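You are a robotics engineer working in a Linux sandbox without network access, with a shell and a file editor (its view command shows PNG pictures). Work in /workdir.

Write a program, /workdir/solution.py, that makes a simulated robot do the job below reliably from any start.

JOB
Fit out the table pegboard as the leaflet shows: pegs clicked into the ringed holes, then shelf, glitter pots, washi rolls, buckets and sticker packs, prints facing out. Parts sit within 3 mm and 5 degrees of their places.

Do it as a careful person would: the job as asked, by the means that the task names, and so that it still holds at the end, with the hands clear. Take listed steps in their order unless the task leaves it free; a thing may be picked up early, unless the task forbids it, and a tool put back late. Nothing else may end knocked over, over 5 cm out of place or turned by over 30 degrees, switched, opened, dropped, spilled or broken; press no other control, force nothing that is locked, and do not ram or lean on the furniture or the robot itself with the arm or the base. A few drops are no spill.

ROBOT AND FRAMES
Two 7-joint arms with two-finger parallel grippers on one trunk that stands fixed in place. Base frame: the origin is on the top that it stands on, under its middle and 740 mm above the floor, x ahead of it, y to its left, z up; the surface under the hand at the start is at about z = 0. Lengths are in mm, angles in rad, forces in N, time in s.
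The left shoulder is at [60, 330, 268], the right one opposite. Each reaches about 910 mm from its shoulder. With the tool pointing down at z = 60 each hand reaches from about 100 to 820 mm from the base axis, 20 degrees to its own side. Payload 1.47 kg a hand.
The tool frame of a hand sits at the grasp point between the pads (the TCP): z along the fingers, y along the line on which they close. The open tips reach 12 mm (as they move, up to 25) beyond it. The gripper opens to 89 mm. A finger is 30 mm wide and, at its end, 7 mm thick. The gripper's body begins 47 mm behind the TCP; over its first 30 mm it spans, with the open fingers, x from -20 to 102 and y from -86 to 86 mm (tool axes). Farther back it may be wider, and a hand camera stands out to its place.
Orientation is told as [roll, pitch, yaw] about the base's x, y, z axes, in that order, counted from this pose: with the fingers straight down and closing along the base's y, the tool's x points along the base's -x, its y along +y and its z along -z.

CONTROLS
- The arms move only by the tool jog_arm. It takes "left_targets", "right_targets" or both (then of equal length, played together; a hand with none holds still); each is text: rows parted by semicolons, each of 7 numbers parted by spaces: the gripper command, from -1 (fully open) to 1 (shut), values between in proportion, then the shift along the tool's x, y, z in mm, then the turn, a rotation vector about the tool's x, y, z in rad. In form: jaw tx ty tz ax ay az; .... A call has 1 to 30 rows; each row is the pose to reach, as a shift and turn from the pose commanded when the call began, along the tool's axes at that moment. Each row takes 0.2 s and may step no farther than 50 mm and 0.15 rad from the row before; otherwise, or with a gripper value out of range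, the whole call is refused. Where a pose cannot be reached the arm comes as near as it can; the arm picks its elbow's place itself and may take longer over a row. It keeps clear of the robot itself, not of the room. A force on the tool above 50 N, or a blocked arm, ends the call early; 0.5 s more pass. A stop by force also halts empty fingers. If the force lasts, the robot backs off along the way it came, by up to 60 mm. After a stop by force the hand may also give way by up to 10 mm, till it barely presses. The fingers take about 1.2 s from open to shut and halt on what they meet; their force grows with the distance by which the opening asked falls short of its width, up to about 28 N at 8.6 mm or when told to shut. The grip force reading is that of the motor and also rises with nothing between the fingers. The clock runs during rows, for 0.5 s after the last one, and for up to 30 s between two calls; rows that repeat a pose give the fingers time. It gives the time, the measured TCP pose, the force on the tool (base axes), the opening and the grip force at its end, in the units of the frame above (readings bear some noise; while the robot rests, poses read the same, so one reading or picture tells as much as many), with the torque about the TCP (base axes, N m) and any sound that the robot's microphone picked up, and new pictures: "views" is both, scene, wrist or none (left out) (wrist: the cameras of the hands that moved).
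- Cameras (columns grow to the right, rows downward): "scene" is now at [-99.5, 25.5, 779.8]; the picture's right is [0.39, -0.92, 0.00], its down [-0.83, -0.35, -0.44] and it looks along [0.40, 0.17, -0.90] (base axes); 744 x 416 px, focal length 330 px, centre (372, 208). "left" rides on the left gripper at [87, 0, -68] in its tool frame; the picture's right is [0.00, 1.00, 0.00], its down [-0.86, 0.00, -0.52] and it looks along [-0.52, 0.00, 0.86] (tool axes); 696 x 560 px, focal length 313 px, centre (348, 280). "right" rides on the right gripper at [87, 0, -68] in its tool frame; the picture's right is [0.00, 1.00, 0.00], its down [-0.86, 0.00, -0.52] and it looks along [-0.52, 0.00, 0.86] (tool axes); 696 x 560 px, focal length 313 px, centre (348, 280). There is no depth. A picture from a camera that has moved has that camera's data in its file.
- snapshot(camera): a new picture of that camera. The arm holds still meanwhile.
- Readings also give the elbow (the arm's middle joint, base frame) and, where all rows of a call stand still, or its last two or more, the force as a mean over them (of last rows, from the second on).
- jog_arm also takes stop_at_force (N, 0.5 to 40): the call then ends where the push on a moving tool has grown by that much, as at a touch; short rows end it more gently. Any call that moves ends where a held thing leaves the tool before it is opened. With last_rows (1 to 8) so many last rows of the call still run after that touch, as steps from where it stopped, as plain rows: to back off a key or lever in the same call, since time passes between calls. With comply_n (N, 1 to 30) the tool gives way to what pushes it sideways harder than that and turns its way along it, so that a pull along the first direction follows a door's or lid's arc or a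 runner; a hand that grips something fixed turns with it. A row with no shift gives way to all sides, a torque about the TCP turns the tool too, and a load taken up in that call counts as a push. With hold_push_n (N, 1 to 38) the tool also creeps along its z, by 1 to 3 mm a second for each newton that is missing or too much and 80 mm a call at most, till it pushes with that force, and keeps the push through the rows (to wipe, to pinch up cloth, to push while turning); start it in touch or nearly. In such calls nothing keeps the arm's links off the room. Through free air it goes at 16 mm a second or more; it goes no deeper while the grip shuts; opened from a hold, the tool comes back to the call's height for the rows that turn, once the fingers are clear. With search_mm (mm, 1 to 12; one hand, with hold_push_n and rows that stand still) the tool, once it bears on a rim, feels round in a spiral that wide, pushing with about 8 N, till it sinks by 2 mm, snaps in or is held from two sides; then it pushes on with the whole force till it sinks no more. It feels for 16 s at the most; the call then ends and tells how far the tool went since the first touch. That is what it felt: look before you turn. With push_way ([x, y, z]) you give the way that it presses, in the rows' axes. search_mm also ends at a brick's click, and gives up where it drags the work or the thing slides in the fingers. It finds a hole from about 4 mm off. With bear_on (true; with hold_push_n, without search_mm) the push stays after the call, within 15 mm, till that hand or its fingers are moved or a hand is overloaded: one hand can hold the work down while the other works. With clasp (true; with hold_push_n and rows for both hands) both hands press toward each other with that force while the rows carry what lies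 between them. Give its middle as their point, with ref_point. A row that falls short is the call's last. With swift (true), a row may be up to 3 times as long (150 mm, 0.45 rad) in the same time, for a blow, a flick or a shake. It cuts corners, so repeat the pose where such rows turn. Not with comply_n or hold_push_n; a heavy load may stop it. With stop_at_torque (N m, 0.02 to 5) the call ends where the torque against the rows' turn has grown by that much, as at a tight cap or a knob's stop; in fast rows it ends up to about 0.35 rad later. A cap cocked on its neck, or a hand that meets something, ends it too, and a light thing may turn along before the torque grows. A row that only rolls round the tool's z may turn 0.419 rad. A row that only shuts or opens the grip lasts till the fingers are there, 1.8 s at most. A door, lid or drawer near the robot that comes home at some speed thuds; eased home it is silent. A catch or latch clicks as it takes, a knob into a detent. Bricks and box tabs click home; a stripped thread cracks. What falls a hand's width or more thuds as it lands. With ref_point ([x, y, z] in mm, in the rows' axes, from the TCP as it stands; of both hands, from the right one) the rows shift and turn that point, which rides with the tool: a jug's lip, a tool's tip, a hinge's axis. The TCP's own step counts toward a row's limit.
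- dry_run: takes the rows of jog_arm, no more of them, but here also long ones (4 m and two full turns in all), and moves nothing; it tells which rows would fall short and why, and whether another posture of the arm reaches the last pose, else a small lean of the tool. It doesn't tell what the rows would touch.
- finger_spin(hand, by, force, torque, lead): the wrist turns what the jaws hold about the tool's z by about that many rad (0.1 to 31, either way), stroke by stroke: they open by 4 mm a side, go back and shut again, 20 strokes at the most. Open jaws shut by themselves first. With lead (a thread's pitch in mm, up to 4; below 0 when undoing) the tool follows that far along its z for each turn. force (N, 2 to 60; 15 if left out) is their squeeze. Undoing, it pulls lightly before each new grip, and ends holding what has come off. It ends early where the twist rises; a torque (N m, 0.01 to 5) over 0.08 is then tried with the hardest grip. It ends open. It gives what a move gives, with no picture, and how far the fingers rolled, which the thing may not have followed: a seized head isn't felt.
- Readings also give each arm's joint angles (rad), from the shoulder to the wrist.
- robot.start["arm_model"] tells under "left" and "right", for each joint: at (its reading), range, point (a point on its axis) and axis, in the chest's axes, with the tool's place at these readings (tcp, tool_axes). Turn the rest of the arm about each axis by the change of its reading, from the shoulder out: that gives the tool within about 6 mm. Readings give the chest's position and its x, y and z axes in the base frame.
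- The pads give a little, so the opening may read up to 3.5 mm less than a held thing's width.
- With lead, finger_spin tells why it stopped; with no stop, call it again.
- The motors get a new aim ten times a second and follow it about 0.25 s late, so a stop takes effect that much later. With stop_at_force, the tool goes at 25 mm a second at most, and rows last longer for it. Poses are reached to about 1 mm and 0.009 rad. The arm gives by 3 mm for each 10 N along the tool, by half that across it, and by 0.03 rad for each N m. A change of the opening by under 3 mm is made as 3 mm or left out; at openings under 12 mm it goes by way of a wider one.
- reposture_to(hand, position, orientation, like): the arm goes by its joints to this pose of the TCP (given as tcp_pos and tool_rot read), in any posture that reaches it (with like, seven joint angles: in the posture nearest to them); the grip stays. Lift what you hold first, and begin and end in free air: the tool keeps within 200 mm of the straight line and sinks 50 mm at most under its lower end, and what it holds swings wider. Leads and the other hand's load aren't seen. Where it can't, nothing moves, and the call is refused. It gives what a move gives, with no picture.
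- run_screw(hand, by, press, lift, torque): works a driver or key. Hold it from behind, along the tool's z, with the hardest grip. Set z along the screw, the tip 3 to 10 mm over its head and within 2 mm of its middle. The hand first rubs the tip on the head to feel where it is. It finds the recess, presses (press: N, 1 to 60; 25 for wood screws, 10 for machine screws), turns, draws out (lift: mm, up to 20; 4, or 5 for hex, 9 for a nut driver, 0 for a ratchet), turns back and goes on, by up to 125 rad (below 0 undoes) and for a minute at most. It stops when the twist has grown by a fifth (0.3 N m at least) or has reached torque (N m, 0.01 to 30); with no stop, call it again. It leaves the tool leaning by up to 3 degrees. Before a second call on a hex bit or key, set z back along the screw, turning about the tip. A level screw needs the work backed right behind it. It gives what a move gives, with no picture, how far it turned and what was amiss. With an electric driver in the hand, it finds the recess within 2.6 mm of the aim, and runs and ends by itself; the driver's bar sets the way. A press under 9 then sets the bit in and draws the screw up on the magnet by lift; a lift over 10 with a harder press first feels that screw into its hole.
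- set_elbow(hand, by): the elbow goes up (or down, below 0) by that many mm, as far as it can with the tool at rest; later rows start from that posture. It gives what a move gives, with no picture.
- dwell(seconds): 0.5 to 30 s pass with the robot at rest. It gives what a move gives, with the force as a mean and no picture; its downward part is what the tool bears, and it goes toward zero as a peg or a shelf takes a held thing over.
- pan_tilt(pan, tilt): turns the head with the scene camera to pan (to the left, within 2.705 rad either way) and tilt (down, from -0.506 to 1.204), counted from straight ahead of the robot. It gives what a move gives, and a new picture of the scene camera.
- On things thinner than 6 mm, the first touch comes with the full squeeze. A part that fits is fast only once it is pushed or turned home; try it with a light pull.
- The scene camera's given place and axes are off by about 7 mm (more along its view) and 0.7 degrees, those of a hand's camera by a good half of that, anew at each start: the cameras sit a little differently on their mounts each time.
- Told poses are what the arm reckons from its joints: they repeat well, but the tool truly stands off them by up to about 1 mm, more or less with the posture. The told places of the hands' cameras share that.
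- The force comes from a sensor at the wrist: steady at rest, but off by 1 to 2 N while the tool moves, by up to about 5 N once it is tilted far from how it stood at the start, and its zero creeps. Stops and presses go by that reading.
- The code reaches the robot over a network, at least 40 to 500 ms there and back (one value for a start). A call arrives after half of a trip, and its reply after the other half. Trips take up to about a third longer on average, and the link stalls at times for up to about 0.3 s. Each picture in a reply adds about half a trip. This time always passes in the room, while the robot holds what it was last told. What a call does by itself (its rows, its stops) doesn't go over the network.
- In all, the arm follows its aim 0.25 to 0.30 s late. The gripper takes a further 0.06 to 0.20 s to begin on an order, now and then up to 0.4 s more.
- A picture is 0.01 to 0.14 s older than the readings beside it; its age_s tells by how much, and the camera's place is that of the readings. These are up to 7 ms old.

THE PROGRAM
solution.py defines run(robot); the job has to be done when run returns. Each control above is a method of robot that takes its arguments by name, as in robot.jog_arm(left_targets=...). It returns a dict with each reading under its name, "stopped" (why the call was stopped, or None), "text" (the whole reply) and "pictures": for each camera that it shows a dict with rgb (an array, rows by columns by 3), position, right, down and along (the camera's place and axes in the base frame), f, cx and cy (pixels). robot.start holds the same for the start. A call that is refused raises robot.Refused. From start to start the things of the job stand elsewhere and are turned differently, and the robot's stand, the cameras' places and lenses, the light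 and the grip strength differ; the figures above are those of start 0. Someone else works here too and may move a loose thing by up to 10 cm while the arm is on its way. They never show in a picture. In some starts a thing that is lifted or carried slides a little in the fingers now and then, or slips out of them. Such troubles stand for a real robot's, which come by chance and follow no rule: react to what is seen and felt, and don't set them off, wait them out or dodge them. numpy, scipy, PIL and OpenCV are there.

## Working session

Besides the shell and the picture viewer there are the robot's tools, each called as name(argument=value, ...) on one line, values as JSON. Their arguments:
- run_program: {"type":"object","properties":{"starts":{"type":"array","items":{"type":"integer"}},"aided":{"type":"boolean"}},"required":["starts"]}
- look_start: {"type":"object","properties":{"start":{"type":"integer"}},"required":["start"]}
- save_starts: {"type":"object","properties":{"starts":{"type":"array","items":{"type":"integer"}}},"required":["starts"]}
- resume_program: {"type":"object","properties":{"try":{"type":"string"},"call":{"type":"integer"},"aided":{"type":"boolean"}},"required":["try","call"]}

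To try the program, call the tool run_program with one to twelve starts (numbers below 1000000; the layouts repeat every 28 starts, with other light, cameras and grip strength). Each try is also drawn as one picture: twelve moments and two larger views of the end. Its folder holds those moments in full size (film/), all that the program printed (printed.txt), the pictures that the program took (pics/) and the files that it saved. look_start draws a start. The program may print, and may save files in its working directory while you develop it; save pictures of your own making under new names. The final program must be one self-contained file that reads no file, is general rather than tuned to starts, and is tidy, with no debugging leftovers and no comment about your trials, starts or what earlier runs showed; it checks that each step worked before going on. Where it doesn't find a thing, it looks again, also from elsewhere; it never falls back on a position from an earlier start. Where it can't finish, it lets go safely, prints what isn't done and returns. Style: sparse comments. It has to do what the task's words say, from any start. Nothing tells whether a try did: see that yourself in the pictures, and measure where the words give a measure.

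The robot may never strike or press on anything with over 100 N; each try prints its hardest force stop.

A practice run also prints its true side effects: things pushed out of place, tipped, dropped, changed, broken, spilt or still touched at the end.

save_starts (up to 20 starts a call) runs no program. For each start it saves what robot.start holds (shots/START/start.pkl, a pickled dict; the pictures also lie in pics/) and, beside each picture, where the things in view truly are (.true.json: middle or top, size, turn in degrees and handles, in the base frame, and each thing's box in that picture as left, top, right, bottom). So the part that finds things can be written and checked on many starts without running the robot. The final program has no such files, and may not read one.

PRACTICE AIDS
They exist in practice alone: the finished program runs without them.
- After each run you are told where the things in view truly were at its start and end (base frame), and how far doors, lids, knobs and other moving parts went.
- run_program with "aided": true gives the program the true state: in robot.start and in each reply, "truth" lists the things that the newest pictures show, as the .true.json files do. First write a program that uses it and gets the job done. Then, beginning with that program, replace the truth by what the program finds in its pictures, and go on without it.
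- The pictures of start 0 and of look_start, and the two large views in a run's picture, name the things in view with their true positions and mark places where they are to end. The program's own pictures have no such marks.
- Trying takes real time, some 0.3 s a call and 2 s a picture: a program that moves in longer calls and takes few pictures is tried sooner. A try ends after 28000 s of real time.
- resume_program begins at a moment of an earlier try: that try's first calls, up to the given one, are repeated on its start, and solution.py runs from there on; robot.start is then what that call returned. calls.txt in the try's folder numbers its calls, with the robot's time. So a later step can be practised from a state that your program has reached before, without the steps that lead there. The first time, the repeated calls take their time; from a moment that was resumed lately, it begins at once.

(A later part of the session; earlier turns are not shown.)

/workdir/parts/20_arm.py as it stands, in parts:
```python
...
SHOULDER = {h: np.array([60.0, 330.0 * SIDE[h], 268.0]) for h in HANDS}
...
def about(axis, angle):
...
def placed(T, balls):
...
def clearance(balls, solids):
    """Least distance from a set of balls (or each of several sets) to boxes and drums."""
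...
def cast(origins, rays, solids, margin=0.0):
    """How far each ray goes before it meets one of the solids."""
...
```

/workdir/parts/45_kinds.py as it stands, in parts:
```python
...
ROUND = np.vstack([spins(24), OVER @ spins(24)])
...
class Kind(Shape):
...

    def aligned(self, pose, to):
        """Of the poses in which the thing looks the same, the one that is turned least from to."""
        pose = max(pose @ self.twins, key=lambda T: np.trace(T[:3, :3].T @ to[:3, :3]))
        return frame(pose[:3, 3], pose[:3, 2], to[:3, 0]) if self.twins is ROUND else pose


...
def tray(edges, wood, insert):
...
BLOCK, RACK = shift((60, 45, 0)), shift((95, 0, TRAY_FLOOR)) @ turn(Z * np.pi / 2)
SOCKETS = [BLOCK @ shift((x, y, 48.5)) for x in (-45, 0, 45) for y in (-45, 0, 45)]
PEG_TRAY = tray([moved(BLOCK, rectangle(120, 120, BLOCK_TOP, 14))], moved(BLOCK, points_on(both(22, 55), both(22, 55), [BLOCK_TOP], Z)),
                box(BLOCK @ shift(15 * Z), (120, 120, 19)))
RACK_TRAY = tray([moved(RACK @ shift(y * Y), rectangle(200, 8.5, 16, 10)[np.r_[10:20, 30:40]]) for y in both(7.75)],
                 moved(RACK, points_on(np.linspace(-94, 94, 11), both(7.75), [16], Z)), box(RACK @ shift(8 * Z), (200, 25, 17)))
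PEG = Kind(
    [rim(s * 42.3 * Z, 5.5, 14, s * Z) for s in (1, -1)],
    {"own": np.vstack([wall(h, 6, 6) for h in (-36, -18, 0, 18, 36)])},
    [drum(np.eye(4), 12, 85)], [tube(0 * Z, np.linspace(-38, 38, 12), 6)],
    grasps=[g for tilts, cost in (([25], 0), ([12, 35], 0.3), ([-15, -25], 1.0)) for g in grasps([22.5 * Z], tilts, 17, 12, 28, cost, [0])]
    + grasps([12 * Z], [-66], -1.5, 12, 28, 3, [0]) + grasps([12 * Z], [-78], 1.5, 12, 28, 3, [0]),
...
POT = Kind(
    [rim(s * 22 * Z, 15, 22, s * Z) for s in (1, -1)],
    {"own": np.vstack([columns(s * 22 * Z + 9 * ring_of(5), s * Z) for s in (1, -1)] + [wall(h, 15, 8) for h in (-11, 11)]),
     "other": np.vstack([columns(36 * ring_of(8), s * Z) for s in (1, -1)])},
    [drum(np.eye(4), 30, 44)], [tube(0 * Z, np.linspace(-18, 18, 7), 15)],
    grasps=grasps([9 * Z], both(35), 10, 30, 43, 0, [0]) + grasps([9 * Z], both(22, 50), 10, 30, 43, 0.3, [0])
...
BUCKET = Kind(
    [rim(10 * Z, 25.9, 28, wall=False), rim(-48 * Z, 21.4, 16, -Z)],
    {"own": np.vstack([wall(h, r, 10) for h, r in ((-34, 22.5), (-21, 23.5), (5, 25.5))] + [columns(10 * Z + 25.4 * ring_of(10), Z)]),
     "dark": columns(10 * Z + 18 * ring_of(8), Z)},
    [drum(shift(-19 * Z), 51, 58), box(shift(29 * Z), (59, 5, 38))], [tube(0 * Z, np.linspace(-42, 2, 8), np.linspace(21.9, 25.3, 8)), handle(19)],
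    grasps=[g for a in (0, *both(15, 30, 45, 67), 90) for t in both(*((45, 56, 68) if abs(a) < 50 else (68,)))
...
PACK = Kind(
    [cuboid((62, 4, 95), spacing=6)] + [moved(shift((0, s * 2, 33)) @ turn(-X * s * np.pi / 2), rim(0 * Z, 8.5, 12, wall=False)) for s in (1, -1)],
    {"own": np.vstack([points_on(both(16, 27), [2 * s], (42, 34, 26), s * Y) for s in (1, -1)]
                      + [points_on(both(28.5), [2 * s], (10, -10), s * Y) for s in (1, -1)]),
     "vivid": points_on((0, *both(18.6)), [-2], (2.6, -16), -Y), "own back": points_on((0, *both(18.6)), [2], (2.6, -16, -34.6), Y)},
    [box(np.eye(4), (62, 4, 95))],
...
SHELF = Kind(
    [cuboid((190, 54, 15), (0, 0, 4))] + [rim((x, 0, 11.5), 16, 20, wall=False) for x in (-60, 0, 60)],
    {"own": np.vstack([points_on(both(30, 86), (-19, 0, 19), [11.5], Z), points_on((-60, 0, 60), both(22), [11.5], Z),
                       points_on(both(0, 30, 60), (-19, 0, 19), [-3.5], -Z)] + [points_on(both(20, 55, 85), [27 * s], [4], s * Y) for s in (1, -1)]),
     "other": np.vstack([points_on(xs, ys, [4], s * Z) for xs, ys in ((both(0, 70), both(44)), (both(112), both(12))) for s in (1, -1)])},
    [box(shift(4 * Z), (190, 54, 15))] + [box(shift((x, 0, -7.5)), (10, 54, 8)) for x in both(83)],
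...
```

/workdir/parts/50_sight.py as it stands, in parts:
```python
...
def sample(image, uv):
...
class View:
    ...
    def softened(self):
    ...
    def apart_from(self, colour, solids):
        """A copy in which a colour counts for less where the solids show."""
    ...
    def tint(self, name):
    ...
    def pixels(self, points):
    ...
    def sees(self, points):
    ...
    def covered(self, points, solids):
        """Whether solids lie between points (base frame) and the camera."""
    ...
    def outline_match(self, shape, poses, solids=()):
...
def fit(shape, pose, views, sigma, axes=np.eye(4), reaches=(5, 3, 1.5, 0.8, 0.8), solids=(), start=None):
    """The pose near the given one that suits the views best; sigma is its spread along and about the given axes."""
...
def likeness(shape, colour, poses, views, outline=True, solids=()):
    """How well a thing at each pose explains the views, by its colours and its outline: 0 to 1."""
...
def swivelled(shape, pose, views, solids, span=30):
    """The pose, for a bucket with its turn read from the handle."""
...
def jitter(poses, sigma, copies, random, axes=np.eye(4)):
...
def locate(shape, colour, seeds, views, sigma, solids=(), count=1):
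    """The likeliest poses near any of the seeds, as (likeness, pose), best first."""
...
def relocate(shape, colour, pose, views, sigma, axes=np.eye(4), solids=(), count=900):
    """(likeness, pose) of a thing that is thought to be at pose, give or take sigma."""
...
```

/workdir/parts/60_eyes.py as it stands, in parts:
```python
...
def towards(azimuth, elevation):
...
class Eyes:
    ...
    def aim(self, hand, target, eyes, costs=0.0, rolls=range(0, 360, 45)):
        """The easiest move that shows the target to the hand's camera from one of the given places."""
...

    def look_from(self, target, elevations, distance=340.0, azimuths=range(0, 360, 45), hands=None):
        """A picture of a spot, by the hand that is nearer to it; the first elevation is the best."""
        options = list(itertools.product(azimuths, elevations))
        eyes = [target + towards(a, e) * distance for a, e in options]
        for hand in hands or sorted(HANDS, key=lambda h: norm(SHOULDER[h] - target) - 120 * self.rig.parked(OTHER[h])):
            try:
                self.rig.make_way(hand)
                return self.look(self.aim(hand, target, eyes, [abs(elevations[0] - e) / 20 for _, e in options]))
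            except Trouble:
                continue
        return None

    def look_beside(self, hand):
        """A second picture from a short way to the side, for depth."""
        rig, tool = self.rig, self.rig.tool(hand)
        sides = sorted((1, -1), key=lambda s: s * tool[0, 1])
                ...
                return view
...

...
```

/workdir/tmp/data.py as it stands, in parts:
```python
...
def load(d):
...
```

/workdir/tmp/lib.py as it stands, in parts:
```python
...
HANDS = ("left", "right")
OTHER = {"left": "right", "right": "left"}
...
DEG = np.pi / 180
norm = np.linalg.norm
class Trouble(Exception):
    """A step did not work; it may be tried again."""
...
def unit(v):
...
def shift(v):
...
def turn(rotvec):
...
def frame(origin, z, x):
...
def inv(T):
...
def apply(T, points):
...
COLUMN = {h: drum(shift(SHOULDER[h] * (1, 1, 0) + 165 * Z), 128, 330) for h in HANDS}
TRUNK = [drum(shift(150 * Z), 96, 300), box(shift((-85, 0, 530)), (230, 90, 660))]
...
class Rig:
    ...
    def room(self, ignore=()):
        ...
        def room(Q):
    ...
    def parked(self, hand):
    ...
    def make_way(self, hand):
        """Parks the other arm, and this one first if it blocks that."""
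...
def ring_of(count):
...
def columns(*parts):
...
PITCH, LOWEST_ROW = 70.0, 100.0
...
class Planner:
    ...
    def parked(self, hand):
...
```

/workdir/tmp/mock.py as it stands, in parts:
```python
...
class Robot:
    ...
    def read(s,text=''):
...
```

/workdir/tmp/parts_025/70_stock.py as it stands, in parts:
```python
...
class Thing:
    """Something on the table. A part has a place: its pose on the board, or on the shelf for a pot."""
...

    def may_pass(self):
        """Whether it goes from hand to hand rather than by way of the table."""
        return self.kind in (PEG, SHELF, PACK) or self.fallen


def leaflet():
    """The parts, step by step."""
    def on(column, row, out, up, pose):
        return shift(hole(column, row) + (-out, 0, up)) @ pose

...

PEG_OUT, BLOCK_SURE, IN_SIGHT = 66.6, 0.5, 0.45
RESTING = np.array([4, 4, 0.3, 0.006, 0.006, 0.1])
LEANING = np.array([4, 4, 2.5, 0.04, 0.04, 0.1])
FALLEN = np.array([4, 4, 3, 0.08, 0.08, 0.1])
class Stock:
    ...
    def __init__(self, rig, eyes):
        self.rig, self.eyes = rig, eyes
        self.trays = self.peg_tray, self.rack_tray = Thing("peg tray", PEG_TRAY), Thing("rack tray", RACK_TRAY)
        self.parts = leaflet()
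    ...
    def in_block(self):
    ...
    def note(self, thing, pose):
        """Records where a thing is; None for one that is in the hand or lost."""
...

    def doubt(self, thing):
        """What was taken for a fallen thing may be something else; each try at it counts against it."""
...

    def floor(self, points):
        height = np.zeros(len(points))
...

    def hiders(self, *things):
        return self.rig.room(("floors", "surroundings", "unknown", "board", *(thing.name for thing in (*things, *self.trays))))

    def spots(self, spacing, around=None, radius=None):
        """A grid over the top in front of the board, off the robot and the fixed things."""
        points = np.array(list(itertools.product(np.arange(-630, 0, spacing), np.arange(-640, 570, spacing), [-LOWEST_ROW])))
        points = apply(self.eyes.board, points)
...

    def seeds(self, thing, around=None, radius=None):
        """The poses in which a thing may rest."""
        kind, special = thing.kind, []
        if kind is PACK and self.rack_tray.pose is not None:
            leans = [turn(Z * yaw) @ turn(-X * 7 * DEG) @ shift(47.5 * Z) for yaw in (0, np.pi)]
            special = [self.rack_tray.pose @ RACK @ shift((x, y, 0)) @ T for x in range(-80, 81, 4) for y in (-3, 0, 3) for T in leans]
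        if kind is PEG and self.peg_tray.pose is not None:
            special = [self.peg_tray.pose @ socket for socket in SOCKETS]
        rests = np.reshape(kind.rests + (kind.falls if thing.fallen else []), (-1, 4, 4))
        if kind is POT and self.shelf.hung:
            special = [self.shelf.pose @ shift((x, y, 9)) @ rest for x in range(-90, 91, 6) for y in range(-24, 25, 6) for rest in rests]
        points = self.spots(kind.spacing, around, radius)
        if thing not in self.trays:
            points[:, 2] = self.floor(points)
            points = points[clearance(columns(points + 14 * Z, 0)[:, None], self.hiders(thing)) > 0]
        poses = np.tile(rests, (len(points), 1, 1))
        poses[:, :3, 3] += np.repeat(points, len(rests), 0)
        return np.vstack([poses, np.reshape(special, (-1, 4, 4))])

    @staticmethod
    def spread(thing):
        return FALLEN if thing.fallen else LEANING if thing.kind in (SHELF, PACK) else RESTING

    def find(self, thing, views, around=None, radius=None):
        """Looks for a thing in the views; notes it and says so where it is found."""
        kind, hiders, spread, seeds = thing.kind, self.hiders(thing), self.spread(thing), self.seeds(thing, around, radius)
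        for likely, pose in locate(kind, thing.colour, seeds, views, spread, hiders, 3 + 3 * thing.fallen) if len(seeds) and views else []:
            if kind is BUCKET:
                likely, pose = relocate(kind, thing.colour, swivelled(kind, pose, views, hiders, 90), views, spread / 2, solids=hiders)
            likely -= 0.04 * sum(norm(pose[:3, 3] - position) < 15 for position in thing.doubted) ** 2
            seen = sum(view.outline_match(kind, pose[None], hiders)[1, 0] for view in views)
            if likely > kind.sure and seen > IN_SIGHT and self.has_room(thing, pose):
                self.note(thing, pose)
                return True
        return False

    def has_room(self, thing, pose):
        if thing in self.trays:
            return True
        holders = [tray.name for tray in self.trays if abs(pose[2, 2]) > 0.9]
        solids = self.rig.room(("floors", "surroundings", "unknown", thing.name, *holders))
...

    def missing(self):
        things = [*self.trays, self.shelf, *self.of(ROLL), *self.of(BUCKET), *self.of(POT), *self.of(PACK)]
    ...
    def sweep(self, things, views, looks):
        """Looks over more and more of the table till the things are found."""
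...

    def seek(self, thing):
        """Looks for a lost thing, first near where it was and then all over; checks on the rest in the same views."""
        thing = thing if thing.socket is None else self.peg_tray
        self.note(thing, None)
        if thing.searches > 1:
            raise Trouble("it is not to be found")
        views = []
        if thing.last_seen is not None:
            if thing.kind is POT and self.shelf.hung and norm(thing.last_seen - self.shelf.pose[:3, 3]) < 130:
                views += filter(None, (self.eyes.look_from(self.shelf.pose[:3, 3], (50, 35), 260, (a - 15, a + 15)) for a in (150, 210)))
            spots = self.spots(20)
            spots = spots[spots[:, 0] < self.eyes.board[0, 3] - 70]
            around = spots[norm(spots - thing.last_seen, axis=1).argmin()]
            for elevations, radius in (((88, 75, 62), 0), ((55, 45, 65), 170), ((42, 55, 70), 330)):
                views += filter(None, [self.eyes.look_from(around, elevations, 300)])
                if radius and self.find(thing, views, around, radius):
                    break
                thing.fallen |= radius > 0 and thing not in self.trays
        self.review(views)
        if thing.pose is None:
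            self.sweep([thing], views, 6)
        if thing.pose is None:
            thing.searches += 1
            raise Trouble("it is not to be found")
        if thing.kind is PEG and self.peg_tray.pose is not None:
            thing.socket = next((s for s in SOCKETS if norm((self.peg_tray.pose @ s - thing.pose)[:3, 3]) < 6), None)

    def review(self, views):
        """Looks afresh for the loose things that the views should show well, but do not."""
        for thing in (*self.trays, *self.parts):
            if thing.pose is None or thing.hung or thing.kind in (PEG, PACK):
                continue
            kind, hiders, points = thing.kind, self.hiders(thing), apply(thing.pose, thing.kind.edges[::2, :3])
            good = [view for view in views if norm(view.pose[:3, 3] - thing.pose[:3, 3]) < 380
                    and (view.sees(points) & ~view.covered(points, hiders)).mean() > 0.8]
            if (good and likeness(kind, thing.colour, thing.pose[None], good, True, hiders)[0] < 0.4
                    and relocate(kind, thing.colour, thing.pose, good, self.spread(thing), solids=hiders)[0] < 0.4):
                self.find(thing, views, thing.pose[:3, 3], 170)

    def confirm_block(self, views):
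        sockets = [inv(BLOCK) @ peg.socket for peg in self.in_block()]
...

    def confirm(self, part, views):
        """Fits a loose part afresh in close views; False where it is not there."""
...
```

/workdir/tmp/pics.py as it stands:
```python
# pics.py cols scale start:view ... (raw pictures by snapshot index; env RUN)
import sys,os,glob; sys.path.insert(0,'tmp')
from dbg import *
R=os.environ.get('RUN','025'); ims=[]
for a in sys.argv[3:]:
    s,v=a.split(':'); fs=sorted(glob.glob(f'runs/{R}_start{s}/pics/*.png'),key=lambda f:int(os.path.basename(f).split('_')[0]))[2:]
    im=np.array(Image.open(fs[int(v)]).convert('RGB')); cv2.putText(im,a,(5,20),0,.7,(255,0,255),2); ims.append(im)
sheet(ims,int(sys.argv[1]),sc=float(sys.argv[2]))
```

```bash
cd /workdir && grep '>>>' runs/025_start94/log.txt | sed -n '18,40p;54,84p;128,140p' | sed -E 's/\[ +/[/g; s/ +/ /g; s/>>> //' | cut -c1-150; export OMP_NUM_THREADS=1; timeout 100 python3 tmp/pics.py 3 0.66 94:71 94:74 94:20 99:59 99:80 99:37
```

```text
place t179 #60 cost 3.8
!trouble the left arm did not get through (stopped in row 19 (left hand): the held thing left the tool; the commanded pose is now the measured one) ex
!trouble the left arm did not get through (stopped in row 19 (left hand): the held thing left the tool; the commanded pose is now the measured one) fa
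DROP peg 1 #63 at [491. 360. 148.] hung False
SEEK peg 1 #63 fallen True near [491.2 359.85 148.02]
find peg 1 v12l,13l True L0.70 [428.7 501.6 29.2 -127.9 6.9 124.2] was None -
SEEK peg 1 #70 fallen True near [428.66 501.63 29.21]
find peg 1 v14l,15l False L0.59 None was None nopose
find peg 1 v14l,15l,16l False L0.59 None was None nopose
find peg 1 v14l,15l,16l False L0.47 None was None nopose
find peg 1 v14l,15l,16l,17l False L0.54 None was None nopose
find peg 1 v14l,15l,16l,17l,18l True L0.76 [345.7 90.2 7.1 -0.1 89.8 0.1] was None -
!trouble the hands can't get at it advance
SEEK peg 1 #87 fallen True near [345.74 90.18 7.08]
find peg 1 v19l,20l False L0.71 None was None nopose
find peg 1 v19l,20l,21l True L0.69 [405.7 90.8 8.7 1.9 89.9 2. ] was None -
!trouble the hands can't get at it advance
pick peg 1 t359 #100 left cost 6.1 g6
confirm v22l True L0.63 moved [-1.1 0.7 0.3] -
!trouble the fingers missed it fail
SEEK peg 1 #110 fallen True near [404.62 91.56 9. ]
find peg 1 v23l,24l True L0.66 [377.1 611.2 48.7 -4.9 0.3 -2.4] was None est-true [5.1 5.2 -0.3] yaw 86 tilt 0
pick peg 1 t394 #116 left cost 8.7 g2
slid v32l False L0.63 arm [-0.4 0.5 -0.4] est-true [0.5 -1. 0. ] yaw 91 tilt 90
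seat 1 [-0.7 0.1 -0.2] [-1.7 0.1 0.5]
pick peg 3 t560 #189 left cost 4.0 g2
confirm v33l True L0.68 moved [-0.1 0.4 0.1] -
!trouble the fingers missed it fail
pick peg 3 t586 #201 left cost 3.4 g2
confirm v34l True L0.64 moved [0.4 0.4 0.1] -
!trouble the fingers missed it fail
pick peg 3 t605 #211 left cost 4.0 g2
confirm v35l True L0.66 moved [0.5 -0.1 -0. ] -
!trouble the fingers missed it fail
pick peg 3 t624 #221 left cost 4.2 g2
confirm v36l True L0.69 moved [-1.7 0.1 0.2] -
!trouble the fingers missed it fail
pick peg 3 t647 #231 left cost 3.9 g2
confirm v37l True L0.69 moved [0.4 0.3 0.1] -
!trouble the fingers missed it fail
pick peg 4 t666 #241 left cost 3.2 g2
confirm v38l True L0.62 moved [0.6 -1.2 0.1] -
place t686 #250 cost 1.4
!trouble dev drop _dropjog
!trouble dev drop fail
DROP peg 4 #254 at [420. 479. 144.] hung False
SEEK peg 4 #254 fallen True near [420.22 479.05 143.59]
find peg 4 v39l,40l False L0.55 None was None nopose
find peg 4 v39l,40l,41l False L0.50 None was None nopose
find peg 4 v39l,40l,41l False L0.50 None was None nopose
find peg 4 v39l,40l,41l,42l False L0.50 None was None nopose
find peg 4 v39l,40l,41l,42l,43l False L0.52 None was None nopose
find peg 4 v39l,40l,41l,42l,43l,44l False L0.52 None was None nopose
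find peg 4 v39l,40l,41l,42l,43l,44l,45l False L0.52 None was None nopose
pick peg 1 t1515 #441 left cost 3.3 g0
confirm v67l,68l True L0.72 moved [-1.1 -0.3 -2.5] est-true [-0.2 0.3 0.2] yaw 13 tilt 0
place t1548 #455 cost 2.5
measure v69l,70r L0.71 slide [-0.3 0.1 0.7 -0.1 -0.3 0. ] arm [-0. 0.2 0.1] w 12.1 est-true [0.2 -0.3 0.1] yaw 90 tilt 90
seat 1 [-0.4 0.9 -0.3] [-2.4 1. 0.1]
pick peg 3 t1611 #472 left cost 3.5 g2
confirm v71l False L0.33 moved [0. 0. 0.] -
SEEK peg 3 #479 fallen False near [371.86 606.8 48.68]
find peg tray v72l,73l True L0.74 [348.1 517.1 0.1 -0.4 0. -3.2] was None no truth
!trouble it was not where it had been pick
pick peg 3 t1666 #486 left cost 3.2 g2
confirm v74l False L0.49 moved [0. 0. 0.] -
SEEK peg 3 #490 fallen False near [368.16 606.51 47.98]
```

View /workdir/tmp/m0.png

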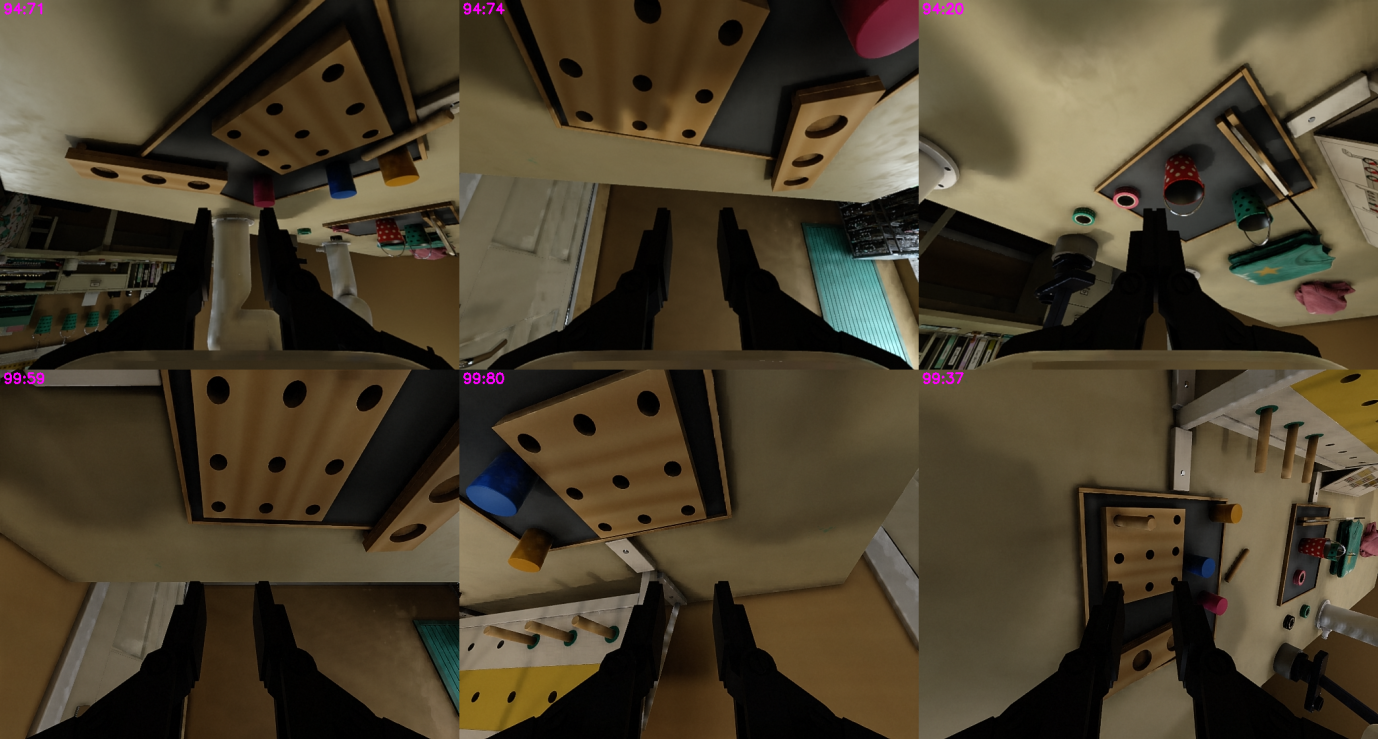

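```bash
cd /workdir && python3 - <<'E'
def sub(f,a,b,n=1):
    s=open(f).read(); assert s.count(a)>=1,(f,a); open(f,'w').write(s.replace(a,b,n))
def between(f,a,b,new):
    s=open(f).read(); i=s.index(a); j=s.index(b,i) if b else len(s); open(f,'w').write(s[:i]+new+s[j:])
S='parts/70_stock.py'
between(S,'''
    def may_pass(self):''','''

def leaflet''','')
sub(S,'Thing("peg tray", PEG_TRAY), Thing("rack tray", RACK_TRAY)','Thing("peg tray", PEG_TRAY, "wood"), Thing("rack tray", RACK_TRAY, "wood")')
between(S,'    def doubt(self','    def floor(','''    def doubt(self, part):
        """What was taken for a fallen part may be something else, and a socket may be empty."""
        if part.fallen or part.socket is not None and part.troubles > 2:
            part.doubted.append(part.pose[:3, 3])
            part.socket = None
            self.note(part, None)

''')
between(S,'    def hiders(','    def spots(','''    def hiders(self, *things):
        """What may stand between a camera and the things; only one that has fallen gets behind a tray's parts or the board."""
        low = () if any(thing.fallen and not thing.hung for thing in things) else ("board", "feet", *(tray.name for tray in self.trays))
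        return self.rig.room(("floors", "surroundings", "unknown", *low, *(thing.name for thing in things)))

''')
between(S,'    def seeds(','    def missing(','''    def seeds(self, thing, around=None, radius=None):
        """The poses in which a thing may stand."""
        kind, special = thing.kind, []
        if kind is PACK and self.rack_tray.pose is not None:
            leans = [turn(Z * yaw) @ turn(-X * 7 * DEG) @ shift(47.5 * Z) for yaw in (0, np.pi)]
            special = [self.rack_tray.pose @ RACK @ shift((x, y, 0)) @ T for x in range(-80, 81, 4) for y in (-3, 0, 3) for T in leans]
        if kind is PEG and self.peg_tray.pose is not None:
            special = [self.peg_tray.pose @ socket for socket in SOCKETS if not any(socket is peg.socket for peg in self.in_block())]
        rests, points = np.reshape(kind.rests, (-1, 4, 4)), self.spots(kind.spacing, around, radius)
        if thing not in self.trays and len(points):
            points[:, 2] = self.floor(points)
            points = points[clearance(columns(points + 14 * Z, 0)[:, None], self.hiders(thing)) > 0]
        poses = np.tile(rests, (len(points), 1, 1))
        poses[:, :3, 3] += np.repeat(points, len(rests), 0)
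        return np.vstack([poses, np.reshape(special, (-1, 4, 4))])

    @staticmethod
    def spread(thing):
        return FALLEN if thing.fallen else LEANING if thing.kind in (SHELF, PACK) else RESTING

    def matches(self, thing, seeds, views, count):
        """(likeness, how much of it is in sight, pose) for the best fits of a thing near the seeds."""
        kind, hiders, spread = thing.kind, self.hiders(thing), self.spread(thing)
        for likely, pose in locate(kind, thing.colour, seeds, views, spread, hiders, count) if len(seeds) and views else []:
            if kind is BUCKET:
                likely, pose = relocate(kind, thing.colour, swivelled(kind, pose, views, hiders, 90), views, spread / 2, solids=hiders)
            if self.has_room(thing, pose):
                yield likely, sum(view.outline_match(kind, pose[None], hiders)[1, 0] for view in views), pose

    def find(self, thing, views, around=None, radius=None):
        """Looks for a standing thing in the views; notes it and says so where it is found."""
        for likely, seen, pose in self.matches(thing, self.seeds(thing, around, radius), views, 3):
            if likely > thing.kind.sure and seen > IN_SIGHT:
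                self.note(thing, pose)
                return True
        return False

    def has_room(self, thing, pose):
        solids = self.rig.room(("floors", "surroundings", "unknown", thing.name, *(tray.name for tray in self.trays)))
        return thing in self.trays or (clearance(placed(pose, thing.kind.load * (1, 1, 1, 0.4))[:, None], solids) < 0).mean() < 0.25

''')
between(S,'    def seek(','    def confirm_block(','''    def seek(self, thing):
        """Looks for a lost thing, or for the tray of a peg that is not in its socket."""
        thing = thing if thing.socket is None else self.peg_tray
        self.note(thing, None)
        if thing.searches < 2 and thing in self.trays:
            views = [self.eyes.look_from(thing.last_seen, elevations) for elevations in ((88, 75, 62), (55, 45, 65)) if thing.last_seen is not None]
            self.sweep([thing], list(filter(None, views)), 5)
        elif thing.searches < 2:
            thing.fallen = True
            Hunt(self, thing).run()
        if thing.pose is None:
            thing.searches += 1
            raise Trouble("it is not to be found")
        if thing.kind is PEG and self.peg_tray.pose is not None:
            thing.socket = next((s for s in SOCKETS if norm((self.peg_tray.pose @ s - thing.pose)[:3, 3]) < 6), None)
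            thing.fallen = thing.socket is None

    def review(self, views, closely=False):
        """Looks afresh for the loose things that the views should show well, but do not; closely, it fits the others anew."""
        for thing in (*self.trays, *self.parts):
            if thing.pose is None or thing.hung or thing.socket is not None:
                continue
            kind, hiders, points, before = thing.kind, self.hiders(thing), apply(thing.pose, thing.kind.edges[::2, :3]), thing.pose
            shares = [(view.sees(points) & ~view.covered(points, hiders)).mean() * (norm((view.pose - before)[:3, 3]) < 380) for view in views]
            good = [view for view, share in zip(views, shares) if share > (0.4 if closely else 0.8)]
            was = likeness(kind, thing.colour, before[None], good, True, hiders)[0] if good else 1
            if good and (closely or was < 0.4):
                likely, pose = relocate(kind, thing.colour, before, good, self.spread(thing), solids=hiders, count=400)
                if likely > max(was + 0.04, kind.sure):
                    self.note(thing, pose)
                elif likely < 0.4 and max(shares) > 0.8 and not self.find(thing, views, before[:3, 3], 170) and thing not in self.trays:
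                    self.note(thing, None)
                    fallen, thing.fallen = thing.fallen, True
                    lead = max(Hunt(self, thing, views).leads(), default=NO_LEAD)
                    thing.fallen, pose = (True, lead.pose) if lead.merit > kind.sure else (fallen, before)
                    self.note(thing, pose)

''')
between(S,'    def confirm(self',None,'''    def levelled(self, part, likely, pose, views):
        """The pose of a fallen part, set flat on the floor where the views allow it."""
        kind, hiders, pose = part.kind, self.hiders(part), part.kind.squared(pose)
        rest = max((T for stand in kind.stands for T in stand @ kind.twins), key=lambda T: T[2, :3] @ pose[2, :3])
        flat = turn(np.cross(pose[:3, :3] @ rest[2, :3], Z)) @ pose
        flat[:3, 3] = *pose[:2, 3], self.floor(pose[None, :3, 3])[0] + rest[2, 3]
        if rest[2, :3] @ pose[2, :3] < np.cos(6 * DEG) or abs(flat - pose)[2, 3] > 3:
            return pose
        flat = fit(kind, flat, views, RESTING * (0.5, 0.5, 0.3, 0.2, 0.2, 0.4), reaches=(2, 1.2, 0.8, 0.8), solids=hiders)
        return flat if likeness(kind, part.colour, flat[None], views, True, hiders)[0] > likely - 0.04 else pose

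    def confirm(self, part, views):
        """Fits a loose part afresh in close views; False where it is not there."""
        if part.socket is not None:
            return self.confirm_block(views)
        likely, pose = relocate(part.kind, part.colour, part.pose, views, self.spread(part) * 0.6, solids=self.hiders(part))
        if likely > part.kind.sure - 0.1:
            self.note(part, self.levelled(part, likely, pose, views) if part.fallen else pose)
        return likely > part.kind.sure - 0.1
''')
open('parts/75_hunt.py','w').write('''

# ---------------------------------------------------------------- hunting for a lost part

class Lead(namedtuple("Lead", "merit pose")):
    def __gt__(self, other):
        return self.merit > other.merit


NO_LEAD = Lead(0.0, None)
MAP_X, MAP_Y = np.arange(-622.0, 160, 4), np.arange(-640.0, 556, 4)
AROUND = np.arange(-170.0, 171, 2)


class Hunt:
    """Maps where the table shows edges of the part's colour that no known thing accounts for, and tries the part there in all poses."""

    def __init__(self, stock, part, views=()):
        self.stock, self.part, self.views, self.dismissed = stock, part, [], []
        self.random = stock.rig.random
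        self.points = apply(stock.eyes.board, np.array(list(itertools.product(MAP_X, MAP_Y, [-LOWEST_ROW]))))
        self.points[:, 2] = stock.floor(self.points) + 8
        self.last_seen = apply(stock.eyes.board, -300 * X) if part.last_seen is None else part.last_seen
        self.odds = 1 / (1 + (norm((self.points - self.last_seen)[:, :2], axis=1) / 300) ** 2)
        self.marks, self.weights, self.shown, self.fresh = np.zeros((4, len(self.points)))
        for view in views:
            self.add(view)

    def blurred(self, values, width):
        return cv2.GaussianBlur(values.reshape(len(MAP_X), -1), (0, 0), width / 4).ravel()

    def add(self, view):
        rig, eye = self.stock.rig, view.pose[:3, 3]
        distance = norm(self.points - eye, axis=1)
        seen = np.flatnonzero(view.sees(self.points) & (distance < 600))
        free = cast(eye, unit(self.points[seen] - eye), rig.room(["floors"]) + TRUNK + list(COLUMN.values()), 4) - distance[seen]
        self.shown[seen] += (300 / distance[seen]) ** 4 * (free > -25)
        seen = seen[free > 12]
        energy = sum((slope ** 2).sum(2) for slope in view.slopes) / view.level ** 2
        edges = (energy / (energy + 0.06 ** 2)) ** 2 * cv2.dilate(view.tint(self.part.colour), np.ones((5, 5)))
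        marks = sample(cv2.GaussianBlur(edges, (0, 0), 1.6), view.pixels(apply(inv(view.pose), self.points[seen])))
        self.marks[seen] += marks * (300 / distance[seen]) ** 2
        self.weights[seen] += (300 / distance[seen]) ** 2
        self.fresh[seen] = 1
        self.views = self.views[-3:] + [view]

    def settler(self, spot):
        """What lets poses near a spot down onto whatever is there."""
        stock, kind, top = self.stock, self.part.kind, spot[2] + 70
        above = [part.name for part in stock.parts if part.hung and part.kind not in (SHELF, POT)]
        origins = np.dstack([*np.meshgrid(spot[0] + AROUND, spot[1] + AROUND, indexing="ij"), np.full((len(AROUND),) * 2, top)])
        balls = kind.load[::len(kind.load) // 60 + 1]
        radii = np.minimum(balls[:, 3] / 1.2, kind.solids[0][1].min())
        heights = top - cast(origins, -Z, stock.rig.room(("board", "surroundings", *above)))
        heights = cv2.dilate(heights, cv2.getStructuringElement(cv2.MORPH_ELLIPSE, (int(radii.min() / 3) * 2 + 1,) * 2))

        def settle(poses):
            centres = apply(poses, balls[:, :3])
            i, j = (np.searchsorted(AROUND[:-1] + 1, centres[..., axis] - spot[axis]) for axis in (0, 1))
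            poses[:, 2, 3] += (heights[i, j] + radii - centres[..., 2]).max(1)
            return poses

        return settle

    def seeds(self, spot, views, count=16000):
        """The likeliest of all the ways in which the part may lie near a spot."""
        kind, colour, random = self.part.kind, self.part.colour, self.random
        settle, views = self.settler(spot), [view.softened() for view in views]
        poses = np.array(kind.falls)[random.integers(len(kind.falls), size=count)]
        tilts = random.normal(0, 1, (count, 3)) * (1, 1, 0) * random.choice([0, 0, 0.15, 0.4], (count, 1))
        poses[:, :3, :3] = Rotation.from_rotvec(tilts).as_matrix() @ about(2, random.uniform(0, 2 * np.pi, count)) @ poses[:, :3, :3]
        poses[:, :3, 3] = spot + random.normal(0, 10 + 0.35 * norm(kind.load[:, :3], axis=1).max(), (count, 3))
        poses = poses[np.argsort(-likeness(kind, colour, settle(poses), views, False))[:count // 4]]
        for keep, scale in ((250, 1.6), (150, 1.1), (100, 0.7)):
            poses = settle(jitter(poses[np.argsort(-likeness(kind, colour, poses, views))[:keep]], FALLEN * scale, 7, random))
        return poses

    def search(self, spot, views):
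        """The best lead near a spot. Known things of the part's colour count for little."""
        stock, part, hiders = self.stock, self.part, self.stock.hiders(self.part)
        alike = [solid for thing in (*stock.trays, *stock.parts) if thing.colour == part.colour for solid in stock.rig.solids.get(thing.name, ())]
        views = sorted((view for view in views if view.sees(spot[None])[0]), key=lambda v: norm(v.pose[:3, 3] - spot) + 300 * v.covered(spot, hiders))
        if not views:
            return NO_LEAD
        views, standing = views[:3], stock.seeds(part, spot, 50)
        standing = standing[norm(standing[:, :2, 3] - spot[:2], axis=1) < 110]
        discounted = [view.apart_from(part.colour, alike) for view in views]
        matches = [*stock.matches(part, self.seeds(spot, discounted), discounted, 2), *stock.matches(part, standing, views, 1)]
        return max((Lead(likely * min(seen / 0.8, 1) ** 0.3 - 0.03 * sum(norm(pose[:3, 3] - p) < 15 for p in part.doubted), pose)
                    for likely, seen, pose in matches), default=NO_LEAD)

    def leads(self, count=3):
        """Tries the most marked spots of those that were shown since the last time."""
        strength = self.blurred(self.marks / (self.weights + 0.25), 14) * np.sqrt(self.odds) * (self.blurred(self.fresh, 10) > 0.2)
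        self.fresh[:], spots = 0, []
        while len(spots) < count:
            for spot in self.dismissed + spots:
                strength[norm(self.points - spot, axis=1) < 55] = 0
            if strength.max() < 0.02:
                break
            spots.append(self.points[strength.argmax()])
        return [self.search(spot, self.views) for spot in spots]

    def look(self, target, elevations, distance, unlike=()):
        view = self.stock.eyes.look_from(target, elevations, distance, unlike=unlike)
        if view:
            self.add(view)
        return [view] if view else []

    def verify(self, spot):
        """Looks closely from two sides; notes the part if it is there."""
        stock, part = self.stock, self.part
        views = self.look(spot, (70, 85, 55, 40, 25), 230)
        views += self.look(spot, (50, 65, 35, 22), 230, views)
        stock.review(views, True)
        lead = self.search(spot, views)
        if lead.merit > part.kind.sure - 0.04:
            likely = likeness(part.kind, part.colour, lead.pose[None], views, True, stock.hiders(part))[0]
            stock.note(part, stock.levelled(part, likely, lead.pose, views))
        self.dismissed.append(spot)
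        return part.pose is not None

    def run(self):
        stock, part, leads, closer_looks = self.stock, self.part, [], 0
        if part.kind is POT and stock.shelf.hung and norm(self.last_seen - stock.shelf.pose[:3, 3]) < 130:
            middle = apply(stock.shelf.pose, 25 * Z)
            self.look(middle, (50, 35), 260, self.look(middle, (50, 35), 260))
            leads += [self.search(apply(stock.shelf.pose, (x, 0, 25)), self.views) for x in (-60, 0, 60)]
        below = self.points[(norm(self.points - self.last_seen, axis=1) + 1e3 * (self.points[:, 0] > stock.eyes.board[0, 3] - 80)).argmin()]
        views = self.look(below, (80, 88, 68, 55), 330)
        views += self.look(below, (50, 40, 62), 330, views)
        stock.review(views)
        leads.append(self.search(below, views))
        for look in range(9):
            leads += self.leads()
            while closer_looks < 3 + look // 2:
                lead = max((lead for lead in leads if lead.merit and all(norm(lead.pose[:3, 3] - spot) > 25 for spot in self.dismissed)), default=NO_LEAD)
                if lead.merit < part.kind.sure - 0.025 * look:
                    break
                closer_looks += 1
                if self.verify(lead.pose[:3, 3]):
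                    return
            target = self.points[self.blurred(self.odds * np.exp(-3 * self.shown), 70).argmax()]
            self.look(target, (65, 80, 50, 35, 20), 330)
            self.shown += norm(self.points - target, axis=1) < 110
''')
E='parts/60_eyes.py'
between(E,'    def look_from(','    def look_beside(','''    def look_from(self, target, elevations, distance=340.0, azimuths=range(0, 360, 30), hands=None, unlike=()):
        """A picture of a spot by the hand that is nearer to it: unhindered, from a side unlike some views', best from the first elevation."""
        rig, options = self.rig, list(itertools.product(azimuths, elevations))
        ways = np.array([towards(*option) for option in options])
        spots = target + np.vstack([10 * Z, 10 * Z + 25 * ring_of(4)])
        hidden = cast(spots[:, None], ways, rig.room(("floors", "unknown")) + TRUNK + list(COLUMN.values()))
        costs = abs(elevations[0] - np.array(options)[:, 1]) / 20 + 6 * ((hidden > 0) & (hidden < distance)).mean(0)
        for view in unlike:
            costs += 25 * np.maximum(ways @ unit(view.pose[:3, 3] - target) - 0.75, 0)
        for hand in hands or sorted(HANDS, key=lambda h: norm(SHOULDER[h] - target) - 120 * rig.parked(OTHER[h])):
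            try:
                rig.make_way(hand)
                return self.look(self.aim(hand, target, target + ways * distance, costs))
            except Trouble:
                continue
        return None

''')
sub('parts/45_kinds.py','''    def aligned(self, pose, to):''','''    def squared(self, pose):
        """A round thing that lies is given the spin at which its grasps come straight down."""
        return frame(pose[:3, 3], pose[:3, 2], -Z) if self.twins is ROUND and abs(pose[2, 2]) < 0.8 else pose

    def aligned(self, pose, to):''')
E
grep -n "may_pass\|hiders(" parts/*.py | cut -c1-200
```

```text
parts/70_stock.py:87:    def hiders(self, *things):
parts/70_stock.py:113:            points = points[clearance(columns(points + 14 * Z, 0)[:, None], self.hiders(thing)) > 0]
parts/70_stock.py:124:        kind, hiders, spread = thing.kind, self.hiders(thing), self.spread(thing)
parts/70_stock.py:199:            kind, hiders, points, before = thing.kind, self.hiders(thing), apply(thing.pose, thing.kind.edges[::2, :3]), thing.pose
parts/70_stock.py:220:                                solids=self.hiders(*self.in_block()))
parts/70_stock.py:227:        kind, hiders, pose = part.kind, self.hiders(part), part.kind.squared(pose)
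parts/70_stock.py:240:        likely, pose = relocate(part.kind, part.colour, part.pose, views, self.spread(part) * 0.6, solids=self.hiders(part))
parts/75_hunt.py:80:        stock, part, hiders = self.stock, self.part, self.stock.hiders(self.part)
parts/75_hunt.py:118:            likely = likeness(part.kind, part.colour, lead.pose[None], views, True, stock.hiders(part))[0]
parts/80_plan.py:129:        if plan or not part.may_pass():
parts/90_job.py:114:        errors = [self.eyes.anchor(view, self.stock.hiders(part) + part.kind.at(pose)) for view in views]
parts/90_job.py:123:        pose = retrace(part.kind, part.colour, tool @ inv(grasp.pose), views, spreads, tool, self.stock.hiders())
parts/90_job.py:144:            shelf, hiders = self.stock.shelf, self.stock.hiders(self.stock.shelf) + POT.at(self.held_pose())
parts/90_job.py:152:        likely, pose = relocate(part.kind, part.colour, part.pose, views, HANGING, self.eyes.board, stock.hiders(part))
parts/90_job.py:310:        meeting = part.may_pass() and planner.meeting(hand, part, grasp, placers)
parts/90_job.py:373:                eyes.anchor(view, stock.hiders())
```

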